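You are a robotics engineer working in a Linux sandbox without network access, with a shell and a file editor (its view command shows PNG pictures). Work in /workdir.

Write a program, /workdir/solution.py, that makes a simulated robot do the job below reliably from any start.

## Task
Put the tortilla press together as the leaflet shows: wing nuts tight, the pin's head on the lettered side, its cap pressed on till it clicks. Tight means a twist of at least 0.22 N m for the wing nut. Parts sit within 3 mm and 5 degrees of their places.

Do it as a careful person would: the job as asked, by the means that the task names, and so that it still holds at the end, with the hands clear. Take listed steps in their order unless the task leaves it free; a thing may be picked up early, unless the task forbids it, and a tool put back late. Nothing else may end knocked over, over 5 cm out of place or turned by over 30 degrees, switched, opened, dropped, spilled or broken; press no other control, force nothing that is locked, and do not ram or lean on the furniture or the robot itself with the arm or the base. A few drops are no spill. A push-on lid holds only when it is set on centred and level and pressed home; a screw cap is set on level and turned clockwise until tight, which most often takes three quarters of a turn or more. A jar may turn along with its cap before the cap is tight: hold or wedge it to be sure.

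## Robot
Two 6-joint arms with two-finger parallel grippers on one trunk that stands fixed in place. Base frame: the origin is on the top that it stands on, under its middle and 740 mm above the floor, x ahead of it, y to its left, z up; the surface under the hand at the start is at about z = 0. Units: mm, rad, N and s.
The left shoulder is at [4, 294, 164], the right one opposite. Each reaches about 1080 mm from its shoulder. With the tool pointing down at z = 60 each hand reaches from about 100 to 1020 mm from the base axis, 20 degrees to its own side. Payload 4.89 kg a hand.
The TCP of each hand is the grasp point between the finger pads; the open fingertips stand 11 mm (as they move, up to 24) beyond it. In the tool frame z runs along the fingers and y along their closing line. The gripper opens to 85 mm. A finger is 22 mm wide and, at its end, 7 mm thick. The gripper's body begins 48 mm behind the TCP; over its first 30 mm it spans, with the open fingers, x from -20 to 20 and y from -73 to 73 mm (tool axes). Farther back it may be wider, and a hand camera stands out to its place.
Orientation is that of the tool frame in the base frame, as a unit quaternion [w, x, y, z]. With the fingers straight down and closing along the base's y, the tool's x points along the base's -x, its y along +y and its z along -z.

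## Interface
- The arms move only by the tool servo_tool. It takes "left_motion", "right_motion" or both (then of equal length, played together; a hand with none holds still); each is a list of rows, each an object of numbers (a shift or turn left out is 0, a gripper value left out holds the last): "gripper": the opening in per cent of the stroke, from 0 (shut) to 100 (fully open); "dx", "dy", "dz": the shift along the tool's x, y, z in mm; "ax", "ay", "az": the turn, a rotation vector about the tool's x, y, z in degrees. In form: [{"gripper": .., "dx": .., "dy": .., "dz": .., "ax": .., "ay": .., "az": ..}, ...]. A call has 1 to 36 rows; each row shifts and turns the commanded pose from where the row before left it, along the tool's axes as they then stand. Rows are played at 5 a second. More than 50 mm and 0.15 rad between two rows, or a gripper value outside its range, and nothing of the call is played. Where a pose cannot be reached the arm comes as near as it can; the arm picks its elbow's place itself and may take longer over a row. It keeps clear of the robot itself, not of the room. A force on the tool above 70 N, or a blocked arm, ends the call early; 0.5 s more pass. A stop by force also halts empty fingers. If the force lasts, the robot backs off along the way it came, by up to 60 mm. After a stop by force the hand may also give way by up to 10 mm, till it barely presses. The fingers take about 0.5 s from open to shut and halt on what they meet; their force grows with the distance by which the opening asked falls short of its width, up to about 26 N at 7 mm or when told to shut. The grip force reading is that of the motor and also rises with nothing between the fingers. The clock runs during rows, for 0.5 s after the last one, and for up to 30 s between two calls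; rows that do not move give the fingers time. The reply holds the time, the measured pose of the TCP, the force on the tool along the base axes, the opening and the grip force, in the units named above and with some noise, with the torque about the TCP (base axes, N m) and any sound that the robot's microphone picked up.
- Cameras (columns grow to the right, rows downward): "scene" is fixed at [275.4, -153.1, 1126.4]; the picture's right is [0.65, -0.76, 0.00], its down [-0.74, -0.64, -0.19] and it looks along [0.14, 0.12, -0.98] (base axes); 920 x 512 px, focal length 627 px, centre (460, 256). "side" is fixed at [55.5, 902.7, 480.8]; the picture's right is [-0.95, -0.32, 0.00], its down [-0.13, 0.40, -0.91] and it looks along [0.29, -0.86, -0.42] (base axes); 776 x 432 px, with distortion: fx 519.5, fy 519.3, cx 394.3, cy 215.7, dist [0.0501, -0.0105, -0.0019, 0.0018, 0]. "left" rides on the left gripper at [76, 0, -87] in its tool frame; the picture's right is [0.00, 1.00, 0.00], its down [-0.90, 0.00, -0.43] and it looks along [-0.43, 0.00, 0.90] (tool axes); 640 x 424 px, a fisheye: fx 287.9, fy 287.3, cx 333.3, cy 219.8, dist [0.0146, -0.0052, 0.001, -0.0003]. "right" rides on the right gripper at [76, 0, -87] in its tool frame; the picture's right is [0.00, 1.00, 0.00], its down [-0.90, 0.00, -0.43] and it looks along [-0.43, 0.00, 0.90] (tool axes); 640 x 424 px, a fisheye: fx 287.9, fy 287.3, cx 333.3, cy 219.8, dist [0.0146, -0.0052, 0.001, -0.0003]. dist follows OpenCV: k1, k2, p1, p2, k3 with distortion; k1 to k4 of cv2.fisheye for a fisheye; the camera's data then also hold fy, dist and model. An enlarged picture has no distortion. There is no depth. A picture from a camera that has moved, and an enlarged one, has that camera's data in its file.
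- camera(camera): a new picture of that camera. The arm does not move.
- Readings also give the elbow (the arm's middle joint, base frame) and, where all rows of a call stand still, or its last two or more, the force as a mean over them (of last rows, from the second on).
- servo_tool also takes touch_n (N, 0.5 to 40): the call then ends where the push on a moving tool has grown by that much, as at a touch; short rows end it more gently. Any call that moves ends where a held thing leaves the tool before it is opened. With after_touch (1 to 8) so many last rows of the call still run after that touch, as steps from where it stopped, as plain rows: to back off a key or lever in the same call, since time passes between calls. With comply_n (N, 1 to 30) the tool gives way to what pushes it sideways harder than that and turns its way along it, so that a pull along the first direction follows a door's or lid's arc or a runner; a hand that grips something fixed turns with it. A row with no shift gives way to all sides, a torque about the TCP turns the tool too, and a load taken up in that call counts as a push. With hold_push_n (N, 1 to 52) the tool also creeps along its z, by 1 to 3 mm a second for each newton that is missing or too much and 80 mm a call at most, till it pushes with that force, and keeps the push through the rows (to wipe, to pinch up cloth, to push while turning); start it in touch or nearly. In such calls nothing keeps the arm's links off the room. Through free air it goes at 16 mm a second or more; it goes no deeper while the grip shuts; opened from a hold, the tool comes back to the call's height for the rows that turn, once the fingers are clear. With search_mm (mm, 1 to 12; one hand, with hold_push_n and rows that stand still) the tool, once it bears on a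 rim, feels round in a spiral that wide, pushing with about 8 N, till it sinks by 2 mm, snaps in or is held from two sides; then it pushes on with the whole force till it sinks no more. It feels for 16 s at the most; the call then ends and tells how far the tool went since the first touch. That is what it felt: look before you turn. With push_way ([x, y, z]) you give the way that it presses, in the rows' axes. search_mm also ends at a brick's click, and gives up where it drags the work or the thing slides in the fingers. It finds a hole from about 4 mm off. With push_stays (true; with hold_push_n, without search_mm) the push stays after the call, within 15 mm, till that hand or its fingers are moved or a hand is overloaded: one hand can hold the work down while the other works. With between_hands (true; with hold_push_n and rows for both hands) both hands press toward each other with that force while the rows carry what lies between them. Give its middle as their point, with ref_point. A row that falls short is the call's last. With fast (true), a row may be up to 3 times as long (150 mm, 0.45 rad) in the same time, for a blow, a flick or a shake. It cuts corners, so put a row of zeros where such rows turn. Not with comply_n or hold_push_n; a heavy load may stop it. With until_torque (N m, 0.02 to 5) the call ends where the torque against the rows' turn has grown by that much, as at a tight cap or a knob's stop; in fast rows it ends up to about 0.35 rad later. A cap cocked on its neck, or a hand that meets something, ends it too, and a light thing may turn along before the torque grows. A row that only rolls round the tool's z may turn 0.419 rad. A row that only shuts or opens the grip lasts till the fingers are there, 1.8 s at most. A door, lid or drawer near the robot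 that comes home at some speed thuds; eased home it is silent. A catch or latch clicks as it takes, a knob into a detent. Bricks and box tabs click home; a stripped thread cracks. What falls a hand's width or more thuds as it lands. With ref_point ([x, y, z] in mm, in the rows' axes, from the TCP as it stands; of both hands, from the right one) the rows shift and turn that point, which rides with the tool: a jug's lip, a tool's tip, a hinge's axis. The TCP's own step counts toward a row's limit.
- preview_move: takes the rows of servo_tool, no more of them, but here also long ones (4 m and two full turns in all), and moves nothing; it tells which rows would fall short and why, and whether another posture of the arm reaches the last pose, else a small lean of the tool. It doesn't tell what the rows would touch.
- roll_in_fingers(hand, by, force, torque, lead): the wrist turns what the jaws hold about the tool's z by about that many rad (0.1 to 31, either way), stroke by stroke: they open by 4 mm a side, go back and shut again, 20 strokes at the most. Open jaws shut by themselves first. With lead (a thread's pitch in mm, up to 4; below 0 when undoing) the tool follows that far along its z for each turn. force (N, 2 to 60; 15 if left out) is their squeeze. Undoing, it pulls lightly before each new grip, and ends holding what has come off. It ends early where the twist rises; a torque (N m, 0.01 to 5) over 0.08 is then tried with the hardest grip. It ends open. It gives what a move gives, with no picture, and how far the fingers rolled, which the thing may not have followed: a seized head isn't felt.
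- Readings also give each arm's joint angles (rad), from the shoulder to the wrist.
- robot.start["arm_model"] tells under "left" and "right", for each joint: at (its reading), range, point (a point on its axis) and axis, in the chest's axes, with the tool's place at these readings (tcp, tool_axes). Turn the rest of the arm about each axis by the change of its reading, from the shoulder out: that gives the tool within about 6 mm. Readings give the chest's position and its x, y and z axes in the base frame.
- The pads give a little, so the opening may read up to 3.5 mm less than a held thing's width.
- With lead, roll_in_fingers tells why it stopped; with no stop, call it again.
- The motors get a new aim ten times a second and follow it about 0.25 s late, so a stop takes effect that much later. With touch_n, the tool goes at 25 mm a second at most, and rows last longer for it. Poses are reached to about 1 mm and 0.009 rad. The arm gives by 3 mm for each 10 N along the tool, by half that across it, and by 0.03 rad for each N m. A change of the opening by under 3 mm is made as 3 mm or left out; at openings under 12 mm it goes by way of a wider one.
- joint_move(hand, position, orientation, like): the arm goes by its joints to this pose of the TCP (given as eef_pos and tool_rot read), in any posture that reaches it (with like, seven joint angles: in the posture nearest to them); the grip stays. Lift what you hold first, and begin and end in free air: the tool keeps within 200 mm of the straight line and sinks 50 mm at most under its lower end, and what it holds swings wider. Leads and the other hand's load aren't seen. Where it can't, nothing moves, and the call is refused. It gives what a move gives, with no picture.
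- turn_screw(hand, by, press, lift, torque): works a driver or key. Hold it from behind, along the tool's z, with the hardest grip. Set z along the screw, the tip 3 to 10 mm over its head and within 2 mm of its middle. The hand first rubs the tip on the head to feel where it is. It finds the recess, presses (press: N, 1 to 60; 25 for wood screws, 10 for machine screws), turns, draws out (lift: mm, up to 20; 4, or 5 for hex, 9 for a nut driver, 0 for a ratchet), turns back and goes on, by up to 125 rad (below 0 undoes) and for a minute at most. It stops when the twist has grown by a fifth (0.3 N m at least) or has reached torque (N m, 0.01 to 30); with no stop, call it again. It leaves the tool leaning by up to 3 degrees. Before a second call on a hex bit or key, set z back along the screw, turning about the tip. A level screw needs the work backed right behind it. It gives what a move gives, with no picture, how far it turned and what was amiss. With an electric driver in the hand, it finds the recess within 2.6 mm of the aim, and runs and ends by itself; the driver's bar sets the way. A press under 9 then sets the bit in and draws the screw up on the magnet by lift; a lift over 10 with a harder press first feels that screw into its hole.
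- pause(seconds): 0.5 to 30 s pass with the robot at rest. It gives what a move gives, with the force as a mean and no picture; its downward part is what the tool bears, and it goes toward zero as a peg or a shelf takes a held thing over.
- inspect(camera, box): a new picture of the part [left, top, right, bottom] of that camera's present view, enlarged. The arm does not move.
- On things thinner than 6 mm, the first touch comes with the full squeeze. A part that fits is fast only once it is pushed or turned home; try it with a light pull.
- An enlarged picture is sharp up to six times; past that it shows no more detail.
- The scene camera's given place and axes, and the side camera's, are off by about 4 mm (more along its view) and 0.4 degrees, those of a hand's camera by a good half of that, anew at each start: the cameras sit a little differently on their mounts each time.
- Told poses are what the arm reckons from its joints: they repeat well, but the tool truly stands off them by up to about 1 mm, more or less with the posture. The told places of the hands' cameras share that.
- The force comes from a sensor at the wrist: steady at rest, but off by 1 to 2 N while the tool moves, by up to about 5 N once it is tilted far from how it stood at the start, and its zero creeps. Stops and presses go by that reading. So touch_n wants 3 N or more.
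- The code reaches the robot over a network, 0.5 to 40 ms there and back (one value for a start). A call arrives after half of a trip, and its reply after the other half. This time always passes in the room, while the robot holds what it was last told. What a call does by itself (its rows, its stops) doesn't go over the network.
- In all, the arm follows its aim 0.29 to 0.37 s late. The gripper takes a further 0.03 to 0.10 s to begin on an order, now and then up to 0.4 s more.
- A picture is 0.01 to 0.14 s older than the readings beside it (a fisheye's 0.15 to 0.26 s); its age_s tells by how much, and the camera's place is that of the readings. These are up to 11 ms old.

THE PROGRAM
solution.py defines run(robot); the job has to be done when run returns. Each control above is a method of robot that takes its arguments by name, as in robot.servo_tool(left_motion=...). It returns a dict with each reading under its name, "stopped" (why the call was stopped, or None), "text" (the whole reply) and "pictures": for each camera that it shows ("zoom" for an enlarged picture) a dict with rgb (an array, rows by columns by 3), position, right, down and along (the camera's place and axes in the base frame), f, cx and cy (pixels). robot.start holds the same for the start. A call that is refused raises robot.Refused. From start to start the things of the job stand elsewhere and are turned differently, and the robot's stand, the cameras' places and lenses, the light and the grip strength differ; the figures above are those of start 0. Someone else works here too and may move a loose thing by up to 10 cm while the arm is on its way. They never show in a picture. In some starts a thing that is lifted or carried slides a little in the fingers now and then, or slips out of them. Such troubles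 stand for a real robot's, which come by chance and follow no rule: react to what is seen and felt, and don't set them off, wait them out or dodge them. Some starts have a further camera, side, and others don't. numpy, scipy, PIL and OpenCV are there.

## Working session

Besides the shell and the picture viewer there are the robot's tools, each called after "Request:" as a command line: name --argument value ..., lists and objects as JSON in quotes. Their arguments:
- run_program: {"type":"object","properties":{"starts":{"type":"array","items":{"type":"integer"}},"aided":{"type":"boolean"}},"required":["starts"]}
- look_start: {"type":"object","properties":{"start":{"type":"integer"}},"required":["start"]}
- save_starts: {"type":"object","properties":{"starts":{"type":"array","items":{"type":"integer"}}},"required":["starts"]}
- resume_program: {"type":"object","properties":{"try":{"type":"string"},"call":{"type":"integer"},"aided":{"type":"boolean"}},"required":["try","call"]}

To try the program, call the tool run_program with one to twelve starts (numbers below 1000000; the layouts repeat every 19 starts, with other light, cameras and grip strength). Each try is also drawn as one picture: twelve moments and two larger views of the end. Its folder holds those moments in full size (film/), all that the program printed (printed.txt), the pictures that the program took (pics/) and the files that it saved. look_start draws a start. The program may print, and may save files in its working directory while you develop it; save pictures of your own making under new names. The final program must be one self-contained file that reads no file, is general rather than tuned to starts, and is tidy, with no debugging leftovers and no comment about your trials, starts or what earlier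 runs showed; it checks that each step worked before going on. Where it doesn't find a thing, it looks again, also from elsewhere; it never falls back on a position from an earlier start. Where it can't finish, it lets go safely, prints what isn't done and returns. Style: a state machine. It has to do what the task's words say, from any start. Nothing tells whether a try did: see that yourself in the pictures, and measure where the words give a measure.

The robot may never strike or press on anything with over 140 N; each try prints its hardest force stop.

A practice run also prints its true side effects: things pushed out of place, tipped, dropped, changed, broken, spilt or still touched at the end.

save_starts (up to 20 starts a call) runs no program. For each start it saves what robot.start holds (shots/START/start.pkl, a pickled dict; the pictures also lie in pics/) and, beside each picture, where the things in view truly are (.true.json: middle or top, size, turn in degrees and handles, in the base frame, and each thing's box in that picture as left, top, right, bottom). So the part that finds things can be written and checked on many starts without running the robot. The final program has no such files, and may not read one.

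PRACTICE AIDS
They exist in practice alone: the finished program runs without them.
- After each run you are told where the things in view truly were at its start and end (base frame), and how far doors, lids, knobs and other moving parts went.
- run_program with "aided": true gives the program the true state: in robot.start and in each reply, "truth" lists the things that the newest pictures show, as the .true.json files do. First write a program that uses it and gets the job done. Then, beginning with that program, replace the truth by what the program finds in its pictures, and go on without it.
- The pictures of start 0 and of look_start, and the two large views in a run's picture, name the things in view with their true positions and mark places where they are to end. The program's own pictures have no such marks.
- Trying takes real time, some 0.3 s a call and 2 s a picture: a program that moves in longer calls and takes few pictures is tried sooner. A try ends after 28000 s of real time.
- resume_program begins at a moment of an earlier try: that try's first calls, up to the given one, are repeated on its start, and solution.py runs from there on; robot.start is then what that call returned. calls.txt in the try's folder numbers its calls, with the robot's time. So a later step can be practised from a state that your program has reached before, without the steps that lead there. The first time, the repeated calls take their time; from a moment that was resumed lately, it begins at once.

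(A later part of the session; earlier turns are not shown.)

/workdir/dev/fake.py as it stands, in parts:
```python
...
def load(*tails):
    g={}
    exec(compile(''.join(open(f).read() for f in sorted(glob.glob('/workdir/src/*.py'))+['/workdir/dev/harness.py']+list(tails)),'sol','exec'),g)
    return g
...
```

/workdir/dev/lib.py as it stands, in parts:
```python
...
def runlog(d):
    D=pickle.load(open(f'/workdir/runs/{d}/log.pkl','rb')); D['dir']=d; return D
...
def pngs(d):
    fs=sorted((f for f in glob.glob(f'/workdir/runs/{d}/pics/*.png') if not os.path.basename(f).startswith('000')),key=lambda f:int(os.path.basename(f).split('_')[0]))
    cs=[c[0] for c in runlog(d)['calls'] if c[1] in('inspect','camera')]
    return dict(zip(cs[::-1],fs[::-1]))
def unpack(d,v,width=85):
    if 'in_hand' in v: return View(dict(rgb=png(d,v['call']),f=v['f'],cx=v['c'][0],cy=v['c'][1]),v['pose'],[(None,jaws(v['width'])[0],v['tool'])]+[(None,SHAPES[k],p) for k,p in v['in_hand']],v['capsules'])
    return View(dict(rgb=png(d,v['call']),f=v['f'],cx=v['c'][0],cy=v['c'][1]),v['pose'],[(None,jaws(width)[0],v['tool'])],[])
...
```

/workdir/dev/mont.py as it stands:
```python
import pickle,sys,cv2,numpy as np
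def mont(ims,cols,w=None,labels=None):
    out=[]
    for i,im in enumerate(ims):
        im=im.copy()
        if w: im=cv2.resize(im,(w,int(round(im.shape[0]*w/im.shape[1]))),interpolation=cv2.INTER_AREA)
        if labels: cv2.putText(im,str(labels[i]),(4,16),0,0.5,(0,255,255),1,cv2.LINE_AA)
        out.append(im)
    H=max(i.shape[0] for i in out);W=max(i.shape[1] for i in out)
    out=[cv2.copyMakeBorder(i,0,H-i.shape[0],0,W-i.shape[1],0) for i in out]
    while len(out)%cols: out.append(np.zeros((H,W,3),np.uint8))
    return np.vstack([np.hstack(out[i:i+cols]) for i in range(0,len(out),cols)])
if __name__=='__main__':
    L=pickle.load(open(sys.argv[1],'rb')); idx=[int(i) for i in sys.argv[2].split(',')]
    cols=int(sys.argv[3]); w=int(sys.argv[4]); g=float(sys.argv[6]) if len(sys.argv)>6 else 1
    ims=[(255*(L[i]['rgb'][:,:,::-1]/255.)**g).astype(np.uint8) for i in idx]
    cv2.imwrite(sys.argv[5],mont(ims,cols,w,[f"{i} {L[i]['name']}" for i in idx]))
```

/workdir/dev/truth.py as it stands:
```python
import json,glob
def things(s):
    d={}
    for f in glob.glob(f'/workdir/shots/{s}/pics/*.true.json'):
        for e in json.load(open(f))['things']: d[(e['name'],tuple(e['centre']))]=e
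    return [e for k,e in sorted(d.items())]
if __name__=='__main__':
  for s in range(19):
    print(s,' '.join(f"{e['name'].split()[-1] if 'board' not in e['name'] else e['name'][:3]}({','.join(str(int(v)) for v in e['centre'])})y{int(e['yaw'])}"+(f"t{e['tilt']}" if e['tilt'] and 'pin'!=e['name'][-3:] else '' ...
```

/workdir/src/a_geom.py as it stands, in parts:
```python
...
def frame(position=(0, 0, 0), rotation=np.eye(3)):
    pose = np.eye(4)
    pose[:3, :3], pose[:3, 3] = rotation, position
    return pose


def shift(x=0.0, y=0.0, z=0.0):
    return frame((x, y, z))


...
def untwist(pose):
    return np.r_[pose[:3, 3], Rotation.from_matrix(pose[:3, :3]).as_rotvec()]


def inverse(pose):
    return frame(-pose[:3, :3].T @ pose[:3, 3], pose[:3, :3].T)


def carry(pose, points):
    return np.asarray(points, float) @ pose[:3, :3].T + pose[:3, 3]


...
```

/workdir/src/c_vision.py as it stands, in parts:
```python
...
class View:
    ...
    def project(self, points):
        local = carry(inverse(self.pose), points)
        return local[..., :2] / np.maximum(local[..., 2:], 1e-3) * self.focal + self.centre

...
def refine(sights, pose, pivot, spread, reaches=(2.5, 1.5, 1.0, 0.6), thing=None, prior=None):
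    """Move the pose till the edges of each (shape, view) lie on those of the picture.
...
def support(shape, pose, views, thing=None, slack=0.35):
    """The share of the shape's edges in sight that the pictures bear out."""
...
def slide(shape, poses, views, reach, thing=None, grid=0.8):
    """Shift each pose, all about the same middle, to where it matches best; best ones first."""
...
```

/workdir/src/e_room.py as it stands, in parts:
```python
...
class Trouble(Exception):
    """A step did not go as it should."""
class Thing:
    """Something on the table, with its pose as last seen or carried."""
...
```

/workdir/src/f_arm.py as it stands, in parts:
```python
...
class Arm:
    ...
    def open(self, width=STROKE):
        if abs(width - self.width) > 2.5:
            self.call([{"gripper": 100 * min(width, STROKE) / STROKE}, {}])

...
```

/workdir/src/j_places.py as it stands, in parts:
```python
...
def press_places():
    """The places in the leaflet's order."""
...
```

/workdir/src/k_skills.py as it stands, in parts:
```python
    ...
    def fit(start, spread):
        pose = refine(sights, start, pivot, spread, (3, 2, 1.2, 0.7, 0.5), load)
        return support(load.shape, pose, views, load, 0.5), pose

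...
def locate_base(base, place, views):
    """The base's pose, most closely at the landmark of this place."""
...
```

```bash
cd /workdir && cat src/k_skills.py src/l_job.py
```

```text
# ---------------------------------------------------------------- looking closely

# Where to look at a part, as points in its frame and the size round them.
DETAILS = {"plate": [((0, 52, 9), 70), ((0, -52, 9), 70), ((BAR_X, 0, 30), 170)],
           "lever": [((10, 0, 0), 80), ((70, 0, 0), 110)], "pin": [((0, 0, 15), 60), ((0, 0, 70), 70)]}


def details(thing):
    whole = [(thing.shape.centre, 2 * thing.shape.radius + 24)]
    return [(carry(thing.pose, point), size) for point, size in DETAILS.get(thing.kind, whole)]


def best_fit(thing, starts, views, reach, spread):
    """The best fit of the thing near any of the start poses: (support, pose)."""
    fits = []
    for start in starts:
        pose = slide(thing.shape, [start], views, reach, thing)[0]
        pose = fit_small(thing.kind, pose, views, (3, 2, 1.2, 0.7), thing, spread)
        fits.append((support(thing.shape, pose, views, thing, 0.6), pose))
    return max(fits, key=lambda fit: fit[0])


def examine(arm, thing):
    """Look closely at how a loose thing lies. Gives the share of its edges that the pictures bear out."""
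    if thing.kind == "plate":
        views = look_twice(arm, thing.middle, 270, thing=thing)
        share, pose = best_fit(thing, [thing.pose], views, (10, 10, 10), (4, 4, 4, 2, 2, 3))
    elif thing.kind == "lever":
        aslant = Z + 0.7 * thing.pose[:3, 1] * np.sign(thing.pose[0, 1])
        views = [look(arm, carry(thing.pose, (x, 0, 12)), 110, way, thing=thing)
                 for x, way in ((20, Z), (20, aslant), (218, aslant), (218, Z))]
        middle = shift(*thing.shape.centre)
        starts = [thing.pose @ middle @ spin @ turn(X, roll) @ inverse(middle)
                  for spin in spins(Z, 180) for roll in (0, 8, -8)]
        share, pose = best_fit(thing, starts, views, (8, 8, 10), (4, 4, 4, 6, 6, 3))
    else:
        views = look_twice(arm, thing.middle, 2 * thing.shape.radius + 40, thing=thing)
        fits = [identify(thing.kind, lies, views, thing.middle, (13, 13, 8), 0.9, thing)[0] for lies in LIES[thing.kind]]
        share, pose = max(fits, key=lambda fit: fit[0])
    if share > SURE[thing.kind]:
        thing.pose, thing.examined = pose, True
        for board in arm.room.things:
            if board.kind in BOARDS and thing.shape.radius < 30:
                board.pose = refine([(board.shape, view) for view in views], board.pose, frame(thing.middle),
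                                    (0.3, 0.3, 0.1, 0.01, 0.01, 0.05), (3, 2, 1.2), board)
    return share


def confirm(arm, thing):
    """From just above, see that the thing still lies where it was, and sharpen its pose."""
    views = [arm.zoom(point, size + 10) for point, size in details(thing)]
    share, pose = best_fit(thing, [thing.pose], views, (4, 4, 0), (3, 3, 0.1, 0.2, 0.2, 3))
    if share < SURE[thing.kind] - 0.1:
        raise Trouble(f"the {thing.kind} is no longer where it was seen")
    thing.pose = pose


def measure_hold(arm, grip):
    """See how the load sits between the fingers, where it may have slid or swung."""
    load = arm.load
    views = [arm.zoom(point, size) for point, size in details(load)]
    sights, pinch = [(load.shape, view) for view in views], shift(*carry(inverse(grip.tool), grip.point))
    pivot = arm.pose @ pinch

    def fit(start, spread):
        pose = refine(sights, start, pivot, spread, (3, 2, 1.2, 0.7, 0.5), load)
        return support(load.shape, pose, views, load, 0.5), pose

    share, pose = fit(load.pose, (2, 0.2, 0.25, 0.5, 1, 1))
    if share < SURE[load.kind] + 0.1:
        starts = [pivot @ turn(Y, swing) @ shift(aside, 0, out) @ inverse(pivot) @ load.pose
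                  for swing in (0, 4, -4, 10, -10, 20, -20, 35, -35) for aside in (0, 4, -4) for out in (0, 4)]
        starts.sort(key=lambda start: -support(load.shape, start, views, load, 1.5))
        looser = max((fit(start, (3, 0.3, 3, 1, 8, 2)) for start in starts[:8]), key=lambda entry: entry[0])
        share, pose = looser if looser[0] > share + 0.06 else (share, pose)
    if share < SURE[load.kind] - 0.2:
        raise Trouble(f"the {load.kind} does not sit in the fingers as it should")
    arm.hold, load.pose = inverse(arm.pose) @ pose, pose


def locate_base(base, place, views):
    """The base's pose, most closely at the landmark of this place."""
    pivot = base.pose @ shift(*place.sights.mean(0))
    pose = base.pose
    if support(base.shape, pose, views, base, 1.0) < 0.6:
        pose = slide(base.shape, [pose], views, (9, 9, 2), base)[0]
    pose = refine([(base.shape, view) for view in views], pose, pivot, (3, 3, 1, 0.01, 0.01, 0.5), (3, 2, 1.2), base)
    yaw = 0.5 if len(place.sights) > 1 else 0.01
    pose = refine([(place.landmark, view) for view in views], pose, pivot, (1, 1, 0.3, 0.01, 0.01, yaw),
                  (1.2, 0.8, 0.5), base)
    if support(place.landmark, pose, views, base, 0.6) < 0.45:
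        raise Trouble("the base is not where it was seen")
    return pose


# ---------------------------------------------------------------- taking and letting go

def lower(arm, goal, way, force=5.0, beyond=0.0):
    """Go along the way to the goal, or till a touch. Gives the mm by which the hand stayed short."""
    def short():
        return float((goal[:3, 3] - arm.pose[:3, 3]) @ way)

    if arm.feel(way * (short() + beyond), force):
        pressed = short()
        arm.glide(moved(arm.pose, -0.5 * way))
        return pressed
    return short()


def take(arm, thing, grip, stance):
    """Grip the thing and lift it."""
    spin = inverse(thing.pose) @ stance.part
    way = approach_way(stance.tool)
    arm.open(max(stance.opening, 44))
    arm.travel(moved(stance.tool, -45 * way))
    confirm(arm, thing)
    tool = thing.pose @ spin @ grip.tool
    arm.open(stance.opening)
    arm.settle(moved(tool, -22 * way), (0, 0, 15), way, 0.6)
    if lower(arm, tool, way) > 2.5:
        raise Trouble(f"the fingers met something on their way to the {thing.kind}")
    arm.shut()
    if not grip.width - 4.5 < arm.width < grip.width + 3:
        raise Trouble(f"the fingers did not close on the {thing.kind}")
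    astray = twist(untwist(inverse(arm.pose) @ tool) * (1, 0, 1, 0, 1, 0))
    arm.load, arm.hold, arm.held_width = thing, astray @ inverse(grip.tool), arm.width
    arm.follow(between(arm.pose, moved(arm.pose, -10 * way), 3) + [moved(arm.pose, -back * way) for back in (20, 32, 45)])
    measure_hold(arm, grip)


def release(arm, opening, way=Z):
    """Open the fingers and draw the hand away."""
    arm.load = None
    arm.open(max(opening, arm.width + 6))
    arm.follow([moved(arm.pose, rise * way) for rise in (4, 10, 20, 32, 45)])


def set_down(arm, stance):
    """Put the load down to rest at the stance."""
    tool = stance.part @ inverse(arm.hold)
    arm.travel(moved(tool, 12 * Z))
    lower(arm, tool, -Z, 3.5, 1.0)
    thing = arm.load
    release(arm, stance.opening)
    thing.examined = False


# ---------------------------------------------------------------- fastening

NUT_TORQUE = 0.33


def screw_down(arm, base, place):
    """Turn the nut that the hand holds on the stud's tip, stroke by stroke, till it is tight."""
    nut, stud = arm.load, base.pose @ place.pose
    arm.load = None
    for stroke in range(26):
        start = arm.pose
        axis = carry(inverse(arm.pose), nut.pose[:3, 3]) if stroke == 0 else carry(inverse(arm.pose), stud[:3, 3])
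        reply = arm.call([{"az": STROKE_TURN / 9}] * 9, hold_push_n=3, until_torque=NUT_TORQUE, ref_point=axis.tolist())
        print(stroke, (arm.pose[:3, 3] - stud[:3, 3]).round(2), round(gap(start, arm.pose)[1]), arm.force, arm.torque, arm.width, reply["stopped"], reply.get("sound"))
        if reply["stopped"]:
            print(reply["text"])
            break
        arm.open(46)
        arm.call([{"az": -STROKE_TURN / 8}] * 8 + [{}])
        arm.shut()
    nut.pose = arm.pose @ arm.hold
    release(arm, 46)


# ---------------------------------------------------------------- the job

PARKED = {"left": upright((346, 420, 450)), "right": upright((346, -380, 450))}
STATIONS = {"right": (-200, 0, -380), "left": (220, 420)}
LARGE = {"base": 0.35, "plate": 0.35, "plate board": 0.35, "fittings board": 0.35, "leaflet": 0.35, "lever": 0.35}
HOVER = 24.0


class Job:
    """The state machine. Each state is a method that returns the next one, or None at the end."""

    def __init__(self, robot):
        self.robot, self.room = robot, Room()
        self.arms = [Arm(robot, name, self.room) for name in PARKED]
        self.arms[0].partner, self.arms[1].partner = self.arms[::-1]
        self.places = press_places()
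        self.place = self.thing = self.plan = None
        self.staging, self.sights, self.ruled_out = False, [], []
        self.surveys = self.setbacks = self.misses = 0

    @property
    def base(self):
        return self.room.first("base")

    def placed(self):
        return [place.thing for place in self.places if place.thing]

    def move_base(self, pose):
        change = pose @ inverse(self.base.pose)
        for thing in self.placed() + [self.base]:
            thing.pose = change @ thing.pose

    def park(self, arm):
        if gap(arm.pose, PARKED[arm.name])[0] > 10:
            arm.travel(PARKED[arm.name])

    def use(self, arm):
        self.park(arm.partner)
        return arm

    def run(self):
        state = self.get_ready
        while state:
            try:
                state = state()
            except Trouble as trouble:
                print(f"setback: {trouble}")
                state = self.recover

    # Finding the things

    def get_ready(self):
        self.room.things.append(Thing("unseen", frame()))
        left, right = self.arms
        self.park(left)
        right.travel(upright((346, STATIONS["right"][0], 450)))
        for arm in self.arms:
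            calibrate(arm)
        picture = self.robot.camera(camera="right")["pictures"]["right"]
        self.room.right = -(table_edge(picture, right.eye(), -Y, np.arange(200, 660, 8.0)[:, None] * X) or 585)
        self.room.front = table_edge(picture, right.eye(), X, np.arange(-560, -240, 6.0)[:, None] * Y) or 695
        return self.survey

    def survey(self):
        room, views = self.room, []
        for arm in self.arms[::-1]:
            self.use(arm).open()
            for y in STATIONS[arm.name]:
                arm.travel(upright((346, y, 450)))
                views.append(arm.picture((203, 0, 463, 258)))
        self.surveys += 1
        room.things[:] = [thing for thing in room.things
                          if thing in self.placed() or thing.kind in ("base", "leaflet", *BOARDS)]
        for kind, least in LARGE.items():
            known = room.first(kind)
            if known in self.placed() or (known and still_there(known, views, least)):
                continue
            found = [thing for thing in room.things if thing is not known]
            room.things[:] = found
            share, pose = find_leaflet(views, room) if kind == "leaflet" else find_flat(kind, views, room)
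            if known:
                room.things.append(known)
                if share > least and kind == "base":
                    self.move_base(pose)
                elif share > least:
                    known.pose = pose
            elif share > least:
                room.things.append(Thing(kind, pose))
        find_small(views, room, self.ruled_out)
        if missing_small(room) and self.ruled_out:
            self.ruled_out.clear()
            find_small(views, room, self.ruled_out)
        return self.choose

    # One part after the other

    def choose(self):
        self.place = next((place for place in self.places if not place.thing), None)
        if self.place is None:
            return self.finish
        loose = [thing for thing in self.room.all(self.place.kind) if thing not in self.placed()]
        if not loose or not self.base:
            raise Trouble(f"the {self.place.kind if self.base else 'base'} was not found")
        self.thing = loose[self.setbacks % len(loose)]
        return self.inspect

    def inspect(self):
        thing = self.thing
        near = [other for other in self.room.things if other.kind in WANTED and other is not thing
                and other not in self.placed() and not other.examined
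                and np.linalg.norm(other.middle - thing.middle) < other.shape.radius + thing.shape.radius + 25
                and thing.kind in WANTED]
        arm = self.use(min(self.arms, key=lambda arm: abs(np.linalg.norm(arm.linkage.foot[:2] - thing.middle[:2]) - 200)))
        arm.open()
        for other in near + [thing]:
            if examine(arm, other) < SURE[other.kind]:
                self.ruled_out.append((other.kind, other.middle))
                raise Trouble(f"a close look does not show the {other.kind}")
        return self.make_plan

    def make_plan(self):
        thing, place, base = self.thing, self.place, self.base
        stood = [(arm.pose, arm.joints) for arm in self.arms]
        for arm in self.arms:
            arm.pose, arm.joints = PARKED[arm.name], arm.linkage.solve(PARKED[arm.name])
        self.plan = plan_move(self.arms, placing_grips(thing.kind), lies_of(thing), rate_taking,
                              [base.pose @ place.pose @ twin for twin in place.twins], rate_placing(place, base, thing))
        self.staging = self.plan is None
        if self.staging:
            self.plan = plan_rest(self.arms, thing)
        for arm, (pose, joints) in zip(self.arms, stood):
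            arm.pose, arm.joints = pose, joints
        if self.plan is None:
            raise Trouble(f"no way to take the {thing.kind}")
        self.use(self.plan.arm)
        self.twin = inverse(base.pose @ place.pose) @ self.plan.put.part
        return self.pick if self.staging else self.sight_place

    def sight_place(self):
        arm, place, base = self.plan.arm, self.place, self.base
        arm.open()
        near = arm.linkage.solve(self.plan.put.tool)
        self.sights = []
        for point in carry(base.pose, place.sights):
            if abs(place.way[2]) > 0.5:
                self.sights += look_twice(arm, point, 90, near)
            else:
                self.sights += [look(arm, point, 90, Z - slope * base.pose[:3, :3] @ place.way, near=near)
                                for slope in (0.15, 1.0)]
        self.move_base(locate_base(base, place, self.sights))
        return self.pick

    def pick(self):
        take(self.plan.arm, self.thing, self.plan.grip, self.plan.take)
        self.misses = 0
        return self.stage if self.staging else self.align

    def stage(self):
        set_down(self.plan.arm, self.plan.put)
        return self.inspect

    def goal(self, back=0.0):
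        """The tool pose that has the load at its place, or so far back along its way in."""
        tool = self.base.pose @ self.place.pose @ self.twin @ inverse(self.plan.arm.hold)
        return moved(tool, -back * self.way())

    def way(self):
        return self.base.pose[:3, :3] @ self.place.way

    def align(self):
        arm, place, base = self.plan.arm, self.place, self.base
        arm.travel(self.goal(place.entry + (6 if place.kind == "plate" else HOVER)))
        measure_hold(arm, self.plan.grip)
        views = [arm.zoom(point, 50) for point in carry(base.pose, place.sights)]
        self.move_base(locate_base(base, place, self.sights + views))
        arm.settle(self.goal(place.entry + 3), carry(arm.hold, place.key), self.way())
        return self.insert

    def insert(self):
        arm, place = self.plan.arm, self.place
        allowed = {"washer": 4.5, "nut": place.entry + 1}.get(place.kind, 2.2)
        short = lower(arm, self.goal(), self.way(), 4 if place.kind in ("washer", "nut") else 7, 1.5)
        print("short", short)
        if short > allowed:
            self.misses += 1
            if self.misses > 3:
                raise Trouble(f"the {place.name} does not go in")
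            arm.glide(self.goal(place.entry + HOVER))
            return self.align
        if place.kind == "nut":
            screw_down(arm, self.base, place)
        else:
            release(arm, self.plan.put.opening)
        return self.verify

    def verify(self):
        arm, place, base, thing = self.plan.arm, self.place, self.base, self.thing
        arm.open()
        target = base.pose @ place.pose
        if place.kind == "washer":
            thing.pose = target
        near = arm.joints
        views = [look(arm, point, 90, near=near, thing=thing) for point in carry(base.pose, place.sights)]
        views.append(look(arm, carry(base.pose, place.sights[0]), 90, Z, 35, near, thing))
        share, thing.pose = best_fit(thing, [thing.pose], views, (3, 3, 2), (3, 3, 1, 1, 1, 5))
        place.thing = thing
        try:
            self.move_base(locate_base(base, place, views))
        finally:
            place.thing = None
        share, thing.pose = best_fit(thing, [thing.pose], views, (3, 3, 2), (3, 3, 1, 1, 1, 5))
        print("verify", place.name, round(share, 2), untwist(inverse(base.pose @ place.pose) @ thing.pose) * [1, 1, 1, 57.3, 57.3, 57.3])
        place.thing = thing
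        self.setbacks = 0
        return self.choose

    def recover(self):
        self.setbacks += 1
        return None

    def finish(self):
        for arm in self.arms:
            self.park(arm)
        return None


def run(robot):
    Job(robot).run()
```

```bash
cd /workdir && cat dev/harness.py dev/mk.py dev/build.sh dev/lib.py dev/show.py dev/t16.py
```

```text
# ================================================================ DEV HARNESS
import pickle, time, traceback, sys, base64, zlib
SNAP = None
class Tap:
    def __init__(s, robot):
        s.r, s.start, s.Refused, s.n, s.last, s.calls = robot, robot.start, robot.Refused, 0, robot.start, []
        if SNAP: s.start = {**robot.start, **SNAP['start']}; s.n = SNAP['n']
        s.truth = {}
        s.see(robot.start)
    def see(s, r):
        t = r.get('truth')
        if t: s.truth = t
    def __getattr__(s, name):
        f = getattr(s.r, name)
        def call(**kw):
            s.n += 1
            r = f(**kw); s.see(r)
            if 't' in r: s.last = r
            for p in r.get('pictures', {}).values(): p['call'] = s.n
            s.calls.append((s.n, name, kw, {k: v for k, v in r.items() if k != 'pictures'}))
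            if r.get('stopped') or r.get('sound'): print(f"   [{s.n}] stopped={str(r.get('stopped'))[:90]} sound={r.get('sound')}")
            return r
        return call
_view_init = View.__init__
def _vi(self, picture, *a, **k):
    _view_init(self, picture, *a, **k); self.call = picture.get('call'); self.width = CUR.get('width', 85)
View.__init__ = _vi
CUR = {}
_picture = Arm.picture
def _pic(self, box):
    CUR['width'] = round(self.width); return _picture(self, box)
Arm.picture = _pic
def shape_key(shape):
    return next((k for k, v in SHAPES.items() if v is shape), None)
def pack(view, skip=None):
    return dict(call=view.call, pose=view.pose, f=view.focal, c=view.centre + .5, tool=view.blockers[0][2], width=view.width,
                in_hand=[(shape_key(s), p) for o, s, p in view.blockers[1:] if o is not skip], capsules=view.capsules)
LOG = []
VIEWS = []
_zoom = Arm.zoom
def _z(self, *a):
    v = _zoom(self, *a); VIEWS.append(v); return v
Arm.zoom = _z
SUP = []
_support = support
def support(shape, pose, views, *a, **k):
    q = _support(shape, pose, views, *a, **k); SUP.append((q, pose, views)); return q
def six(p): return untwist(p) * [1, 1, 1, 57.3, 57.3, 57.3]
def traced(name, subject):
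    f = globals()[name]
    def g(*a, **k):
        SUP.clear(); th = subject(*a); before = th.pose.copy(); err = None
        try: r = f(*a, **k); return r
        except Trouble as e: err = e; r = None; raise
        finally:
            pose = r if name == 'locate_base' and r is not None else r[1] if name == 'best_fit' and r else th.pose
            hit = [e for e in SUP if e[1] is pose] or sorted(SUP, key=lambda e: e[0])
            if hit:
                q, pose, views = hit[-1]
                ref = shift(*(a[1].sights.mean(0) if name == 'locate_base' else th.shape.centre))
                print(f"   {name} {th.kind} q={q:.2f} moved {six(inverse(before @ ref) @ pose @ ref).round(1)} pics {[v.call for v in views]}", err or '')
                LOG.append(dict(what='fit', name=name, kind=th.kind, q=q, pose=pose, before=before, views=[pack(v, th) for v in views], n=CUR['tap'].n))
    globals()[name] = g
traced('examine', lambda arm, th: th); traced('confirm', lambda arm, th: th); traced('measure_hold', lambda arm, g: arm.load); traced('locate_base', lambda b, *a: b)
def save(tap):
    pickle.dump(dict(log=LOG, calls=tap.calls, start={k: v for k, v in tap.start.items() if k != 'pictures'}), open('log.pkl', 'wb'))
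np.set_printoptions(precision=2, suppress=True, linewidth=200)
def true_pose(e):
    kind = {'press base': 'base', 'top plate': 'plate', 'press lever': 'lever', 'lever pin': 'pin', 'bearing block': 'block', 'pin cap': 'cap',
            'wing nut': 'nut', 'press leaflet': 'leaflet'}.get(e['name'], e['name'])
    R = turn(Z, e['yaw'] + (90 if kind == 'leaflet' else 0))
    if kind == 'pin': R = R @ turn(X, -90)
    elif e['tilt'] > 30: R = R @ turn(X, e['tilt'])
    return kind, moved(R @ shift(*-SHAPES[kind].centre), e['centre'])
def setup(robot):
    tap = Tap(robot); room = Room()
    arms = [Arm(tap, n, room) for n in ('left', 'right')]
    arms[0].partner, arms[1].partner = arms[::-1]
    return tap, room, arms
def snapshot(job, tap):
    st = {k: tap.start[k] for k in ('arm_model', 'chest position')}
    st['pictures'] = {h: dict({k: v for k, v in tap.start['pictures'][h].items() if k != 'rgb'}, rgb=np.zeros((424, 640, 0), np.uint8)) for h in ('left', 'right')}
    T = job.room.things
    return dict(n=tap.n, start=st, things=[(t.kind, t.pose, t.examined) for t in T], walls=(job.room.front, job.room.right),
                places=[T.index(p.thing) if p.thing else None for p in job.places], mounts=[a.mount for a in job.arms])
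def restore(job):
    for k, p, e in SNAP['things']: job.room.things.append(Thing(k, p)); job.room.things[-1].examined = e
    job.room.front, job.room.right = SNAP['walls']
    for p, i in zip(job.places, SNAP['places']): p.thing = None if i is None else job.room.things[i]
    for a, m in zip(job.arms, SNAP['mounts']): a.mount = m
STOP_AFTER = None
class Enough(BaseException): pass
def run(robot):
    tap = CUR['tap'] = Tap(robot); job = Job(tap)
    def wrap(name):
        f = getattr(job, name)
        def g():
            if name == 'choose':
                LOG.append(dict(what='snap', snap=snapshot(job, tap))); save(tap)
                if STOP_AFTER is not None and len(job.placed()) >= STOP_AFTER: raise Enough
            print(f"{name} call {tap.n} t={tap.last.get('t', 0):.0f} cpu={time.process_time():.0f}", job.place.name if name == 'inspect' else '', flush=True)
            r = f()
            if name == 'make_plan':
                p = job.plan; print(f"   plan {p.arm.name} staging={job.staging} w{p.grip.width} g{p.grip.cost:.1f} take {p.take.cost:.1f}/{angle(p.take.tool[:3,2],-Z):.0f}deg/o{p.take.opening} put {p.put.cost:.1f}/{angle(p.put.tool[:3,2],-Z):.0f}deg")
            if name == 'survey': print('   ', [(t.kind, t.middle.round().astype(int).tolist()) for t in job.room.things if t not in job.placed()])
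            return r
        setattr(job, name, g)
    for name, f in list(vars(Job).items()):
        if callable(f) and f.__code__.co_argcount == 1 and name not in ('run', 'placed', 'way') and not name.startswith('_') and name not in NOT_STATES: wrap(name)
    if SNAP: restore(job); job.get_ready = lambda: job.choose
    try: job.run()
    except Enough: pass
    except Exception: traceback.print_exc(file=sys.stdout)
    save(tap); print('end t', tap.last.get('t'), 'calls', tap.n)
NOT_STATES = ()
# usage: mk.py [stop_after] [run dir] [number of parts placed]   -> dev build; prints the call to resume from
import sys,pickle,base64,zlib,subprocess
tail=f"STOP_AFTER={sys.argv[1] if len(sys.argv)>1 else None}\n"
if len(sys.argv)>2:
    S=[e['snap'] for e in pickle.load(open(f'/workdir/runs/{sys.argv[2]}/log.pkl','rb'))['log'] if e['what']=='snap']
    s=[s for s in S if sum(p is not None for p in s['places'])==int(sys.argv[3])][int(sys.argv[4]) if len(sys.argv)>4 else 0]
    tail+=f"SNAP=pickle.loads(zlib.decompress(base64.b64decode({base64.b64encode(zlib.compress(pickle.dumps(s)))!r})))\n"; print('resume at call',s['n'])
open('/tmp/tail.py','w').write(tail); subprocess.run(['/workdir/dev/build.sh','/tmp/tail.py'])
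#!/bin/bash
# usage: build.sh [dev tail file]   (no argument: the final program)
cd /workdir
if [ -z "$1" ]; then cat src/*.py > solution.py; else cat src/*.py dev/harness.py "$@" > solution.py; fi
python3 -c "import ast;ast.parse(open('solution.py').read())" && wc -l solution.py
import glob,pickle,json,sys,os,time
sys.path.insert(0,'/workdir/dev')
exec(compile(''.join(open(f).read() for f in sorted(glob.glob('/workdir/src/*.py'))),'all','exec'))
from mont import mont
def start(s): return pickle.load(open(f'/workdir/shots/{s}/start.pkl','rb'))
def campose(p):
    R=np.column_stack([p['right'],p['down'],p['along']]); u,_,v=np.linalg.svd(R); return frame(p['position'],u@v)
def draw(view,items,g=.7):
    im=np.ascontiguousarray((255*(view.rgb[:,:,::-1]/255.)**g).astype(np.uint8))
    for it in items:
        shape,pose=it[:2]; thing=it[2] if len(it)>2 else None
        for u in view.outline(shape,pose,thing)[1]: cv2.circle(im,tuple(int(v) for v in u*16),14,(0,255,0),-1,cv2.LINE_AA,4)
    return im
from truth import things
def ortho_p(p,x0=-200,x1=850,y0=-850,y1=750,res=3,z=0):
    xs=np.arange(x1,x0,-res);ys=np.arange(y1,y0,-res)
    P=np.stack(np.broadcast_arrays(xs[:,None],ys[None,:],z),-1).astype(float)
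    c=carry(inverse(campose(p)),P.reshape(-1,3))
    if p.get('model','')=='fisheye' or (p.get('dist') is not None and len(p['dist'])==4):
        r=np.hypot(c[:,0],c[:,1]);th=np.arctan2(r,c[:,2]);k=p['dist']
        td=th*(1+k[0]*th**2+k[1]*th**4+k[2]*th**6+k[3]*th**8)
        u=c[:,:2]*(td/np.maximum(r,1e-9))[:,None]*(p['f'],p['fy'])+(p['cx'],p['cy'])
    else: u=c[:,:2]/np.maximum(c[:,2:],1)*p['f']+(p['cx'],p['cy'])
    u=(u-.5).reshape(len(xs),len(ys),2).astype(np.float32)
    return cv2.remap(np.ascontiguousarray(p['rgb'][:,:,::-1]),u[...,0],u[...,1],cv2.INTER_LINEAR)
def runlog(d):
    D=pickle.load(open(f'/workdir/runs/{d}/log.pkl','rb')); D['dir']=d; return D
def png(d,call):
    return np.ascontiguousarray(cv2.imread(pngs(d)[call])[:,:,::-1])
@lru_cache(None)
def pngs(d):
    fs=sorted((f for f in glob.glob(f'/workdir/runs/{d}/pics/*.png') if not os.path.basename(f).startswith('000')),key=lambda f:int(os.path.basename(f).split('_')[0]))
    cs=[c[0] for c in runlog(d)['calls'] if c[1] in('inspect','camera')]
    return dict(zip(cs[::-1],fs[::-1]))
def unpack(d,v,width=85):
    if 'in_hand' in v: return View(dict(rgb=png(d,v['call']),f=v['f'],cx=v['c'][0],cy=v['c'][1]),v['pose'],[(None,jaws(v['width'])[0],v['tool'])]+[(None,SHAPES[k],p) for k,p in v['in_hand']],v['capsules'])
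    return View(dict(rgb=png(d,v['call']),f=v['f'],cx=v['c'][0],cy=v['c'][1]),v['pose'],[(None,jaws(width)[0],v['tool'])],[])
def gam(rgb,g=.7): return np.ascontiguousarray((255*(rgb[:,:,::-1]/255.)**g).astype(np.uint8))
DATA={int(d.split('start')[1]):os.path.basename(d) for d in glob.glob('/workdir/runs/00[79]_start*')}
def surveys(d):
    D=runlog(d); out=[]; st=D['start']; Ls={h:Linkage(st['arm_model'][h],np.array(st['chest position'])) for h in('left','right')}
    for e in D['log']:
        if e['what']=='survey':
            v=unpack(d,e['view'])
            r=[c[3] for c in D['calls'] if c[0]<e['view']['call'] and c[1]=='servo_tool'][-1]
            v.capsules=np.vstack([MAST]+[Ls[h].capsules(np.delete(r[h+'_joint angles'],2))[0][:4] for h in Ls]); out.append(v)
    return out
KIND={'press base':'base','top plate':'plate','press lever':'lever','lever pin':'pin','bearing block':'block','pin cap':'cap','wing nut':'nut','press leaflet':'leaflet'}
def truths(d,kind):
    return [e for l in runlog(d)['log'] if l['what']=='truth' for e in l['things'] if KIND.get(e['name'],e['name'])==kind]
def wides(d):
    return [(dict(e['pic'],rgb=png(d,e['pic']['call'])),e['pose']) for e in runlog(d)['log'] if e['what']=='wide']

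def camera_pose(picture):
    axes = np.column_stack([picture["right"], picture["down"], picture["along"]])
    return frame(picture["position"], Rotation.from_matrix(axes).as_matrix())


# usage: show.py run n1,n2 [width]  -> my/a.png with the fits that used those picture calls
from lib import *
d=sys.argv[1]; D=runlog(d); ims=[]; W=int(sys.argv[3]) if len(sys.argv)>3 else 380
for n in map(int,sys.argv[2].split(',')):
    E=[e for e in D['log'] if e['what']=='fit' and any(v['call']==n for v in e['views'])]
    if not E: ims.append(gam(png(d,n))); continue
    e=E[-1]; pv=[v for v in e['views'] if v['call']==n][0]; v=unpack(d,pv)
    ims.append(cv2.putText(draw(v,[(SHAPES[e['kind']],e['pose'])]),f"{n} {e['name']} {e['q']:.2f}",(4,26),0,.9,(0,255,255),2))
cv2.imwrite('/workdir/my/a.png',mont(ims,min(len(ims),1520//W),W))
from lib import *
np.set_printoptions(precision=2,suppress=True,linewidth=200)
d=sys.argv[1]; D=runlog(d); ims=[]
for e in [e for e in D['log'] if e['what']=='fit' and e['name']=='locate_base'][int(sys.argv[2]):int(sys.argv[3])]:
  for pv in e['views']:
    v=unpack(d,pv); P=e['pose']; side=1 if np.linalg.norm(v.project(carry(P,(134,56,60)))-320)<np.linalg.norm(v.project(carry(P,(134,-56,60)))-320) else -1
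    tip=carry(P,(134,56*side,56)); u=v.project(tip); r=int(9*v.scale(tip)); k=360/(2*r)
    M=np.array([[k,0,180-k*u[0]],[0,k,180-k*u[1]]]); im=cv2.warpAffine(gam(v.rgb),M,(360,360),flags=cv2.INTER_CUBIC)
    for q in v.outline(STUDS[side],P)[1]: cv2.circle(im,((M@np.r_[q,1])*16).astype(int),20,(0,255,0),-1,cv2.LINE_AA,4)
    ims.append(cv2.putText(im,str(pv['call']),(4,20),0,.7,(0,255,255),2)); print(pv['call'],tip,v.pose[:3,3],round(support(STUDS[side],P,[v],slack=.6),2))
cv2.imwrite('/workdir/my/a.png',mont(ims,4))
```

```bash
cd /workdir && python3 - <<'E'
import re
s=open('src/k_skills.py').read()
a=s.index('def locate_base'); b=s.index('# ---------------------------------------------------------------- taking and letting go')
s=s[:a]+'''def locate_base(base, place, views):
    """The base's pose, most closely at the landmark of this place."""
    pivot = base.pose @ shift(*place.sights.mean(0))
    rough = slide(base.shape, [base.pose], views, (9, 9, 2), base)[0]
    rough = refine([(base.shape, view) for view in views], rough, pivot, (3, 3, 1, 0.01, 0.01, 0.5), (3, 2, 1.2), base)
    spread = (1, 1, 1, 0.01, 0.01, 0.5 if len(place.sights) > 1 else 0.01)
    fits = []
    for start in (base.pose, rough):
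        pose = slide(place.landmark, [start], views, (2.4, 2.4, 2.4), base, 0.3)[0]
        pose = refine([(place.landmark, view) for view in views], pose, pivot, spread, (0.8, 0.5, 0.4), base)
        fits.append((support(place.landmark, pose, views, base, 0.35), pose))
    share, pose = max(fits, key=lambda fit: fit[0])
    if share < 0.45:
        raise Trouble("the base is not where it was seen")
    return pose


'''+s[b:]
open('src/k_skills.py','w').write(s)
E
cat > dev/t17.py <<'E'
from lib import *
np.set_printoptions(precision=2,suppress=True,linewidth=200)
d=sys.argv[1]; D=runlog(d); P=press_places()
for e in [e for e in D['log'] if e['what']=='fit' and e['name']=='locate_base']:
    views=[unpack(d,pv) for pv in e['views']]
    base=Thing('base',e['before'])
    side=1 if np.linalg.norm(views[0].project(carry(base.pose,(134,56,60)))-320)<np.linalg.norm(views[0].project(carry(base.pose,(134,-56,60)))-320) else -1
    pl=P[1 if side==1 else 2]; t=time.time()
    try: p=locate_base(base,pl,views)
    except Trouble as x: print(x); continue
    print([v['call'] for v in e['views']],side,'old',carry(e['pose'],pl.sights[0]),'new',carry(p,pl.sights[0]),[round(support(pl.landmark,p,[v],slack=.35),2) for v in views],round(time.time()-t,1))
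E
cd dev; python3 t17.py 011_start0; python3 t17.py 010_start0
```

```text
[140, 142] 1 old [440.18 -76.81  58.09] new [440.07 -76.82  58.44] [np.float64(0.68), np.float64(0.78)] 0.3
[140, 142, 154] 1 old [440.95 -76.83  56.83] new [439.91 -76.83  58.91] [np.float64(0.72), np.float64(0.81), np.float64(0.85)] 0.4
[140, 142, 161] 1 old [441.04 -76.84  56.63] new [439.74 -76.84  59.16] [np.float64(0.63), np.float64(0.79), np.float64(0.86)] 0.4
[140, 142, 171] 1 old [441.07 -76.27  56.58] new [439.89 -77.1   59.33] [np.float64(0.57), np.float64(0.43), np.float64(0.54)] 0.4
[33, 35, 37, 39] 1 old [440.96 -76.14  61.93] new [440.95 -76.14  62.32] [np.float64(0.86), np.float64(0.88), 0.0, 0.0] 0.6
[33, 35, 37, 39, 57, 58] 1 old [441.13 -76.03  61.93] new [441.21 -76.03  61.69] [np.float64(0.61), np.float64(0.87), 0.0, 0.0, np.float64(0.84), 0.0] 0.8
[68, 70, 72] 1 old [440.88 -76.24  61.79] new [440.95 -76.23  62.21] [np.float64(0.58), 0.0, np.float64(0.9)] 0.4
[79, 81] 1 old [440.03 -76.79  60.12] new [440.02 -76.78  59.93] [np.float64(0.81), np.float64(0.86)] 0.3
[79, 81, 93] 1 old [439.99 -76.6   60.21] new [439.98 -76.73  60.18] [np.float64(0.8), np.float64(0.87), np.float64(0.86)] 0.4
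[100, 102] 1 old [439.99 -77.01  60.87] new [440.01 -76.79  60.05] [np.float64(0.8), np.float64(0.48)] 0.3
[108, 110] -1 old [327.86 -74.94  60.02] new [327.85 -74.9   59.82] [np.float64(0.78), np.float64(0.86)] 0.3
[108, 110, 123] -1 old [327.84 -74.76  60.05] new [327.85 -74.91  60.13] [np.float64(0.79), np.float64(0.85), np.float64(0.89)] 0.4
[132, 134] -1 old [327.87 -74.78  59.84] new [327.81 -74.65  59.46] [np.float64(0.81), np.float64(0.5)] 0.3
[140, 142] 1 old [440.34 -77.1   59.79] new [440.31 -77.1   59.92] [np.float64(0.5), np.float64(0.49)] 0.3
[140, 142, 155] 1 old [440.6  -77.05  59.41] new [440.17 -77.05  60.43] [np.float64(0.51), np.float64(0.49), np.float64(0.5)] 0.4
[140, 142, 164] 1 old [440.78 -77.14  59.06] new [440.03 -77.17  60.98] [np.float64(0.53), np.float64(0.48), np.float64(0.48)] 0.4
the base is not where it was seen
```

```bash
cd /workdir/dev && cat > t18.py <<'E'
from lib import *
np.set_printoptions(precision=2,suppress=True,linewidth=200)
d=sys.argv[1]; D=runlog(d)
last=None
for n,name,kw,r in D['calls']:
    if name=='servo_tool': last=r; lkw=kw
    if name=='inspect' and n in pngs(d):
        j=json.load(open(pngs(d)[n][:-4]+'.json')); h=kw['camera']
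        w,x,y,z=last[h+'_tool_rot']; T=frame(last[h+'_eef_pos'],Rotation.from_quat([x,y,z,w]).as_matrix())
        rows=list(lkw.values())[0]
        print(n,h,carry(inverse(T),j['position']),j.get('age_s'),len(rows),np.array([rows[-2].get(k,0) for k in('dx','dy','dz','ax','ay','az')]) if len(rows)>1 else '', r.get('t'),last['t'])
E
python3 t18.py 011_start0; python3 t18.py 010_start0 | head -30; cat ../runs/011_start0/pics/$(ls ../runs/011_start0/pics | grep json | tail -1)
```

```text
136 right [ 76.34  -0.1  -87.37] 0.195 3 [10.88  2.36  6.19 -0.01 -0.02 -0.06] None 204.0
138 right [ 76.32  -0.46 -87.17] 0.207 3 [29.65  2.04  6.91 -0.02 -0.04  0.1 ] None 205.4
140 right [ 75.3   -0.52 -87.3 ] 0.187 17 [-5.32  4.42 -2.25 -0.    0.    5.12] None 210.4
142 right [ 75.28  -0.58 -87.06] 0.199 3 [31.9  -0.98  7.44 -0.06 -0.19 -0.15] None 211.8
145 right [ 75.44  -0.47 -87.02] 0.202 5 [ 8.92 -4.44  3.23  0.02  0.06 -2.19] None 215.0
151 right [ 75.54  -1.05 -87.28] 0.181 8 [  0.13   0.03 -13.     0.     0.     0.  ] None 225.3
153 right [ 75.22  -0.66 -87.25] 0.206 7 [ 1.43 -0.87 28.67 -0.    0.    0.  ] None 227.6
154 right [ 75.22  -0.66 -87.25] 0.207 7 [ 1.43 -0.87 28.67 -0.    0.    0.  ] None 227.6
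160 right [ 75.29  -0.8  -87.4 ] 0.192 2 [-0.21  0.06  0.09  0.   -0.21  0.04] None 234.0
161 right [ 75.29  -0.8  -87.4 ] 0.193 2 [-0.21  0.06  0.09  0.   -0.21  0.04] None 234.0
170 right [ 75.44  -0.66 -86.9 ] 0.189 3 [-0.14 -0.21 19.52 -0.    0.   -0.  ] None 245.6
171 right [ 75.44  -0.66 -86.9 ] 0.21 3 [-0.14 -0.21 19.52 -0.    0.   -0.  ] None 245.6
5 left [ 75.   -0.7 -88.4] 0.179 1  None 8.5
8 left [ 75.   -0.7 -88.4] 0.188 1  None 10.9
9 left [ 75.   -0.7 -88.4] 0.185 1  None 10.9
12 right [ 75.33  -0.63 -87.15] 0.195 1  None 13.6
15 right [ 75.23  -0.63 -87.15] 0.205 1  None 16.0
16 right [ 75.23  -0.63 -87.15] 0.202 1  None 16.0
19 right [ 75.45  -0.65 -87.  ] 0.178 2 [0.06 0.85 0.25 0.22 0.11 0.08] None 17.5
21 right [ 75.35  -0.27 -87.4 ] 0.205 6 [ 6.74 28.46  2.91 -0.03 -0.03  0.01] None 19.4
23 right [ 75.15  -0.6  -87.1 ] 0.201 11 [ 3.23 -4.55  1.1  -0.    0.    0.  ] None 22.4
25 left [ 75.2   -0.12 -88.2 ] 0.17 6 [  7.01 -23.97   0.43  -0.     0.     0.03] None 24.3
27 left [ 74.9  -0.7 -88.5] 0.184 6 [ 6.82 22.17  0.76  0.02 -0.01 -0.02] None 26.3
29 left [ 74.95  -0.63 -88.1 ] 0.198 7 [ -9.54 -15.98  32.28   0.02  -0.    -0.03] None 45.4
31 left [ 74.9  -0.5 -88.1] 0.189 5 [ 7.65 -0.54  3.72 -0.    0.01  0.01] None 47.2
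33 left [ 75.18  -0.46 -88.2 ] 0.169 12 [ 23.74 -31.78  19.09   0.    -0.01  -2.04] None 50.6
35 left [ 74.73  -0.55 -88.15] 0.183 5 [13.9  -5.76  3.79  0.01 -0.    6.25] None 52.3
37 left [ 74.7   -0.41 -88.3 ] 0.194 2 [ 39.82   2.37 -17.03   0.14   0.05   0.34] None 53.5
39 left [ 75.07  -0.23 -88.25] 0.173 3 [30.26  0.86  7.12 -0.13 -0.03 -0.06] None 54.8
42 left [ 75.07  -0.54 -87.9 ] 0.195 15 [-0.09 -0.15 20.   -0.   -0.    0.  ] None 60.2
43 left [ 75.07  -0.54 -87.8 ] 0.191 15 [-0.09 -0.15 20.   -0.   -0.    0.  ] None 60.2
44 left [ 75.07  -0.54 -87.8 ] 0.178 15 [-0.09 -0.15 20.   -0.   -0.    0.  ] None 60.2
50 left [ 74.97  -0.58 -88.34] 0.186 8 [  0.08   0.01 -13.     0.     0.     0.  ] None 70.5
51 left [ 74.97  -0.58 -88.34] 0.183 8 [  0.08   0.01 -13.     0.     0.     0.  ] None 70.5
52 left [ 74.97  -0.58 -88.34] 0.17 8 [  0.08   0.01 -13.     0.     0.     0.  ] None 70.5
54 left [ 74.97  -0.32 -88.  ] 0.182 18 [-0.11 -0.04 20.    0.    0.   -0.  ] None 75.3
55 left [ 74.97  -0.32 -88.  ] 0.169 18 [-0.11 -0.04 20.    0.    0.   -0.  ] None 75.3
56 left [ 74.97  -0.32 -88.  ] 0.199 18 [-0.11 -0.04 20.    0.    0.   -0.  ] None 75.3
57 left [ 74.97  -0.32 -88.  ] 0.196 18 [-0.11 -0.04 20.    0.    0.   -0.  ] None 75.3
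58 left [ 74.97  -0.32 -88.  ] 0.193 18 [-0.11 -0.04 20.    0.    0.   -0.  ] None 75.3
68 left [ 75.13  -0.52 -88.02] 0.199 5 [-15.95 -29.02  -1.12   0.08  -0.05  -7.11] None 91.0
70 left [ 74.9   -0.08 -88.2 ] 0.18 6 [ 5.   -1.13  0.12 -0.   -0.    1.44] None 92.9
{"position": [365.8, -77.5, 190.0], "right": [0.0199, 0.9997, 0.014], "down": [0.9042, -0.0239, 0.4265], "along": [0.4267, 0.0042, -0.9044], "f": 1650.3, "cx": 328.0, "cy": 198.2, "age_s": 0.21}
```

```bash
cd /workdir/dev && cat > t19.py <<'E'
from lib import *
np.set_printoptions(precision=2,suppress=True,linewidth=200)
d=sys.argv[1]; D=runlog(d)
def P(r,h):
    w,x,y,z=r[h+'_tool_rot']; return frame(r[h+'_eef_pos'],Rotation.from_quat([x,y,z,w]).as_matrix())
S=[c for c in D['calls'] if c[1]=='servo_tool']
for a,b in zip(S,S[1:]):
    for h in('left','right'):
        ra=a[2].get(h+'_motion'); rb=b[2].get(h+'_motion')
        if ra and any('dx' in r for r in ra) and (not rb or not any('dx' in r for r in rb)) and not (rb and rb[0].get('gripper')==0):
            print(a[0],h,len(ra),np.array([[r.get(k,0) for k in('dx','dy','dz','ax','ay','az')] for r in ra[-2:]]).sum(0),untwist(inverse(P(a[3],h))@P(b[3],h))*[1,1,1,57.3,57.3,57.3],round(b[3]['t']-a[3]['t'],1))
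print(S[3][3]['right_tool_rot'],S[3][3]['right_eef_pos'],S[3][3]['right_joint angles'])
E
python3 t19.py 011_start0; python3 t19.py 010_start0
```

```text
141 right 3 [31.9  -0.98  7.44 -0.06 -0.19 -0.15] [-0.1 -0.   0.1  0.   0.   0. ] 1.5
144 right 5 [ 8.92 -4.44  3.23  0.02  0.06 -2.19] [-0.05  0.09  0.1  -0.    0.    0.11] 1.4
[-0.001, -0.002, 1.0, 0.003] [442.6, -76.6, 115.6] [0.466, 0.176, 0.0, 2.005, 2.183, 1.566, 0.461]
1 left 13 [13.61  3.8  -1.63  0.    0.    0.01] [-0.1 -0.1  0.   0.   0.   0. ] 2.7
2 right 10 [ 31.16   6.27 -13.51  -0.02   0.01   0.  ] [-0.3  -0.    0.1  -0.    0.11  0.  ] 1.5
22 right 11 [ 3.23 -4.55  1.1  -0.    0.    0.  ] [ 0.    0.    0.    0.11  0.   -0.  ] 1.9
38 left 3 [30.26  0.86  7.12 -0.13 -0.03 -0.06] [-0.09  0.    0.9  -0.23  0.23  0.  ] 1.7
41 left 15 [-0.09 -0.15 20.   -0.   -0.    0.  ] [-0.  -0.   0.3  0.   0.   0. ] 1.6
63 left 7 [-0.01  0.    2.59  0.    0.    0.  ] [0.1 0.1 0.  0.  0.  0. ] 1.7
65 left 6 [  0.08   0.05 -13.     0.     0.     0.  ] [ 0.1  -0.    0.    0.    0.11  0.  ] 1.4
73 left 17 [ 33.85  11.97 -12.54   0.02  -0.01   0.  ] [-0.1   0.    0.1   0.    0.11 -0.  ] 3.1
80 right 3 [31.51  2.09  7.94  0.15  0.   -0.14] [-0.2  -0.   -0.    0.08  0.08 -0.  ] 1.7
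83 right 26 [-4.2   0.85  0.77 -0.    0.    4.77] [ 0.1  -0.03  0.1   0.    0.    0.  ] 1.4
95 right 27 [-0.   -0.01  2.98  0.    0.    0.  ] [-0.01 -0.3   1.1   0.    0.    0.  ] 1.3
97 right 6 [  0.02   0.02 -13.     0.     0.     0.  ] [-0.  -0.   0.1  0.   0.   0. ] 1.5
109 right 3 [29.39  1.46  7.25  0.08 -0.01  0.08] [-0.09 -0.05  0.1   0.    0.    0.  ] 1.5
112 right 27 [-3.33 -4.45  2.35 -0.2  -1.26  7.99] [-0.08 -0.03  0.05  0.    0.    0.  ] 1.4
127 right 27 [1.49 0.   2.59 0.   0.   0.  ] [0.64 0.1  0.9  0.   0.   0.  ] 1.3
129 right 6 [ -6.52  -0.02 -11.25   0.     0.     0.  ] [0. 0. 0. 0. 0. 0.] 1.7
141 right 3 [31.35 -1.34  7.32 -0.07 -0.05 -0.01] [-0.2  -0.1   0.   -0.    0.11 -0.  ] 1.5
144 right 4 [ 23.37 -29.05  11.42  -0.09   0.15  -0.62] [0. 0. 0. 0. 0. 0.] 1.4
[0.001, 0.0, 1.0, 0.001] [345.7, -200.2, 450.1] [0.274, -0.33, 0.0, 1.574, 1.248, 1.569, 0.274]
```

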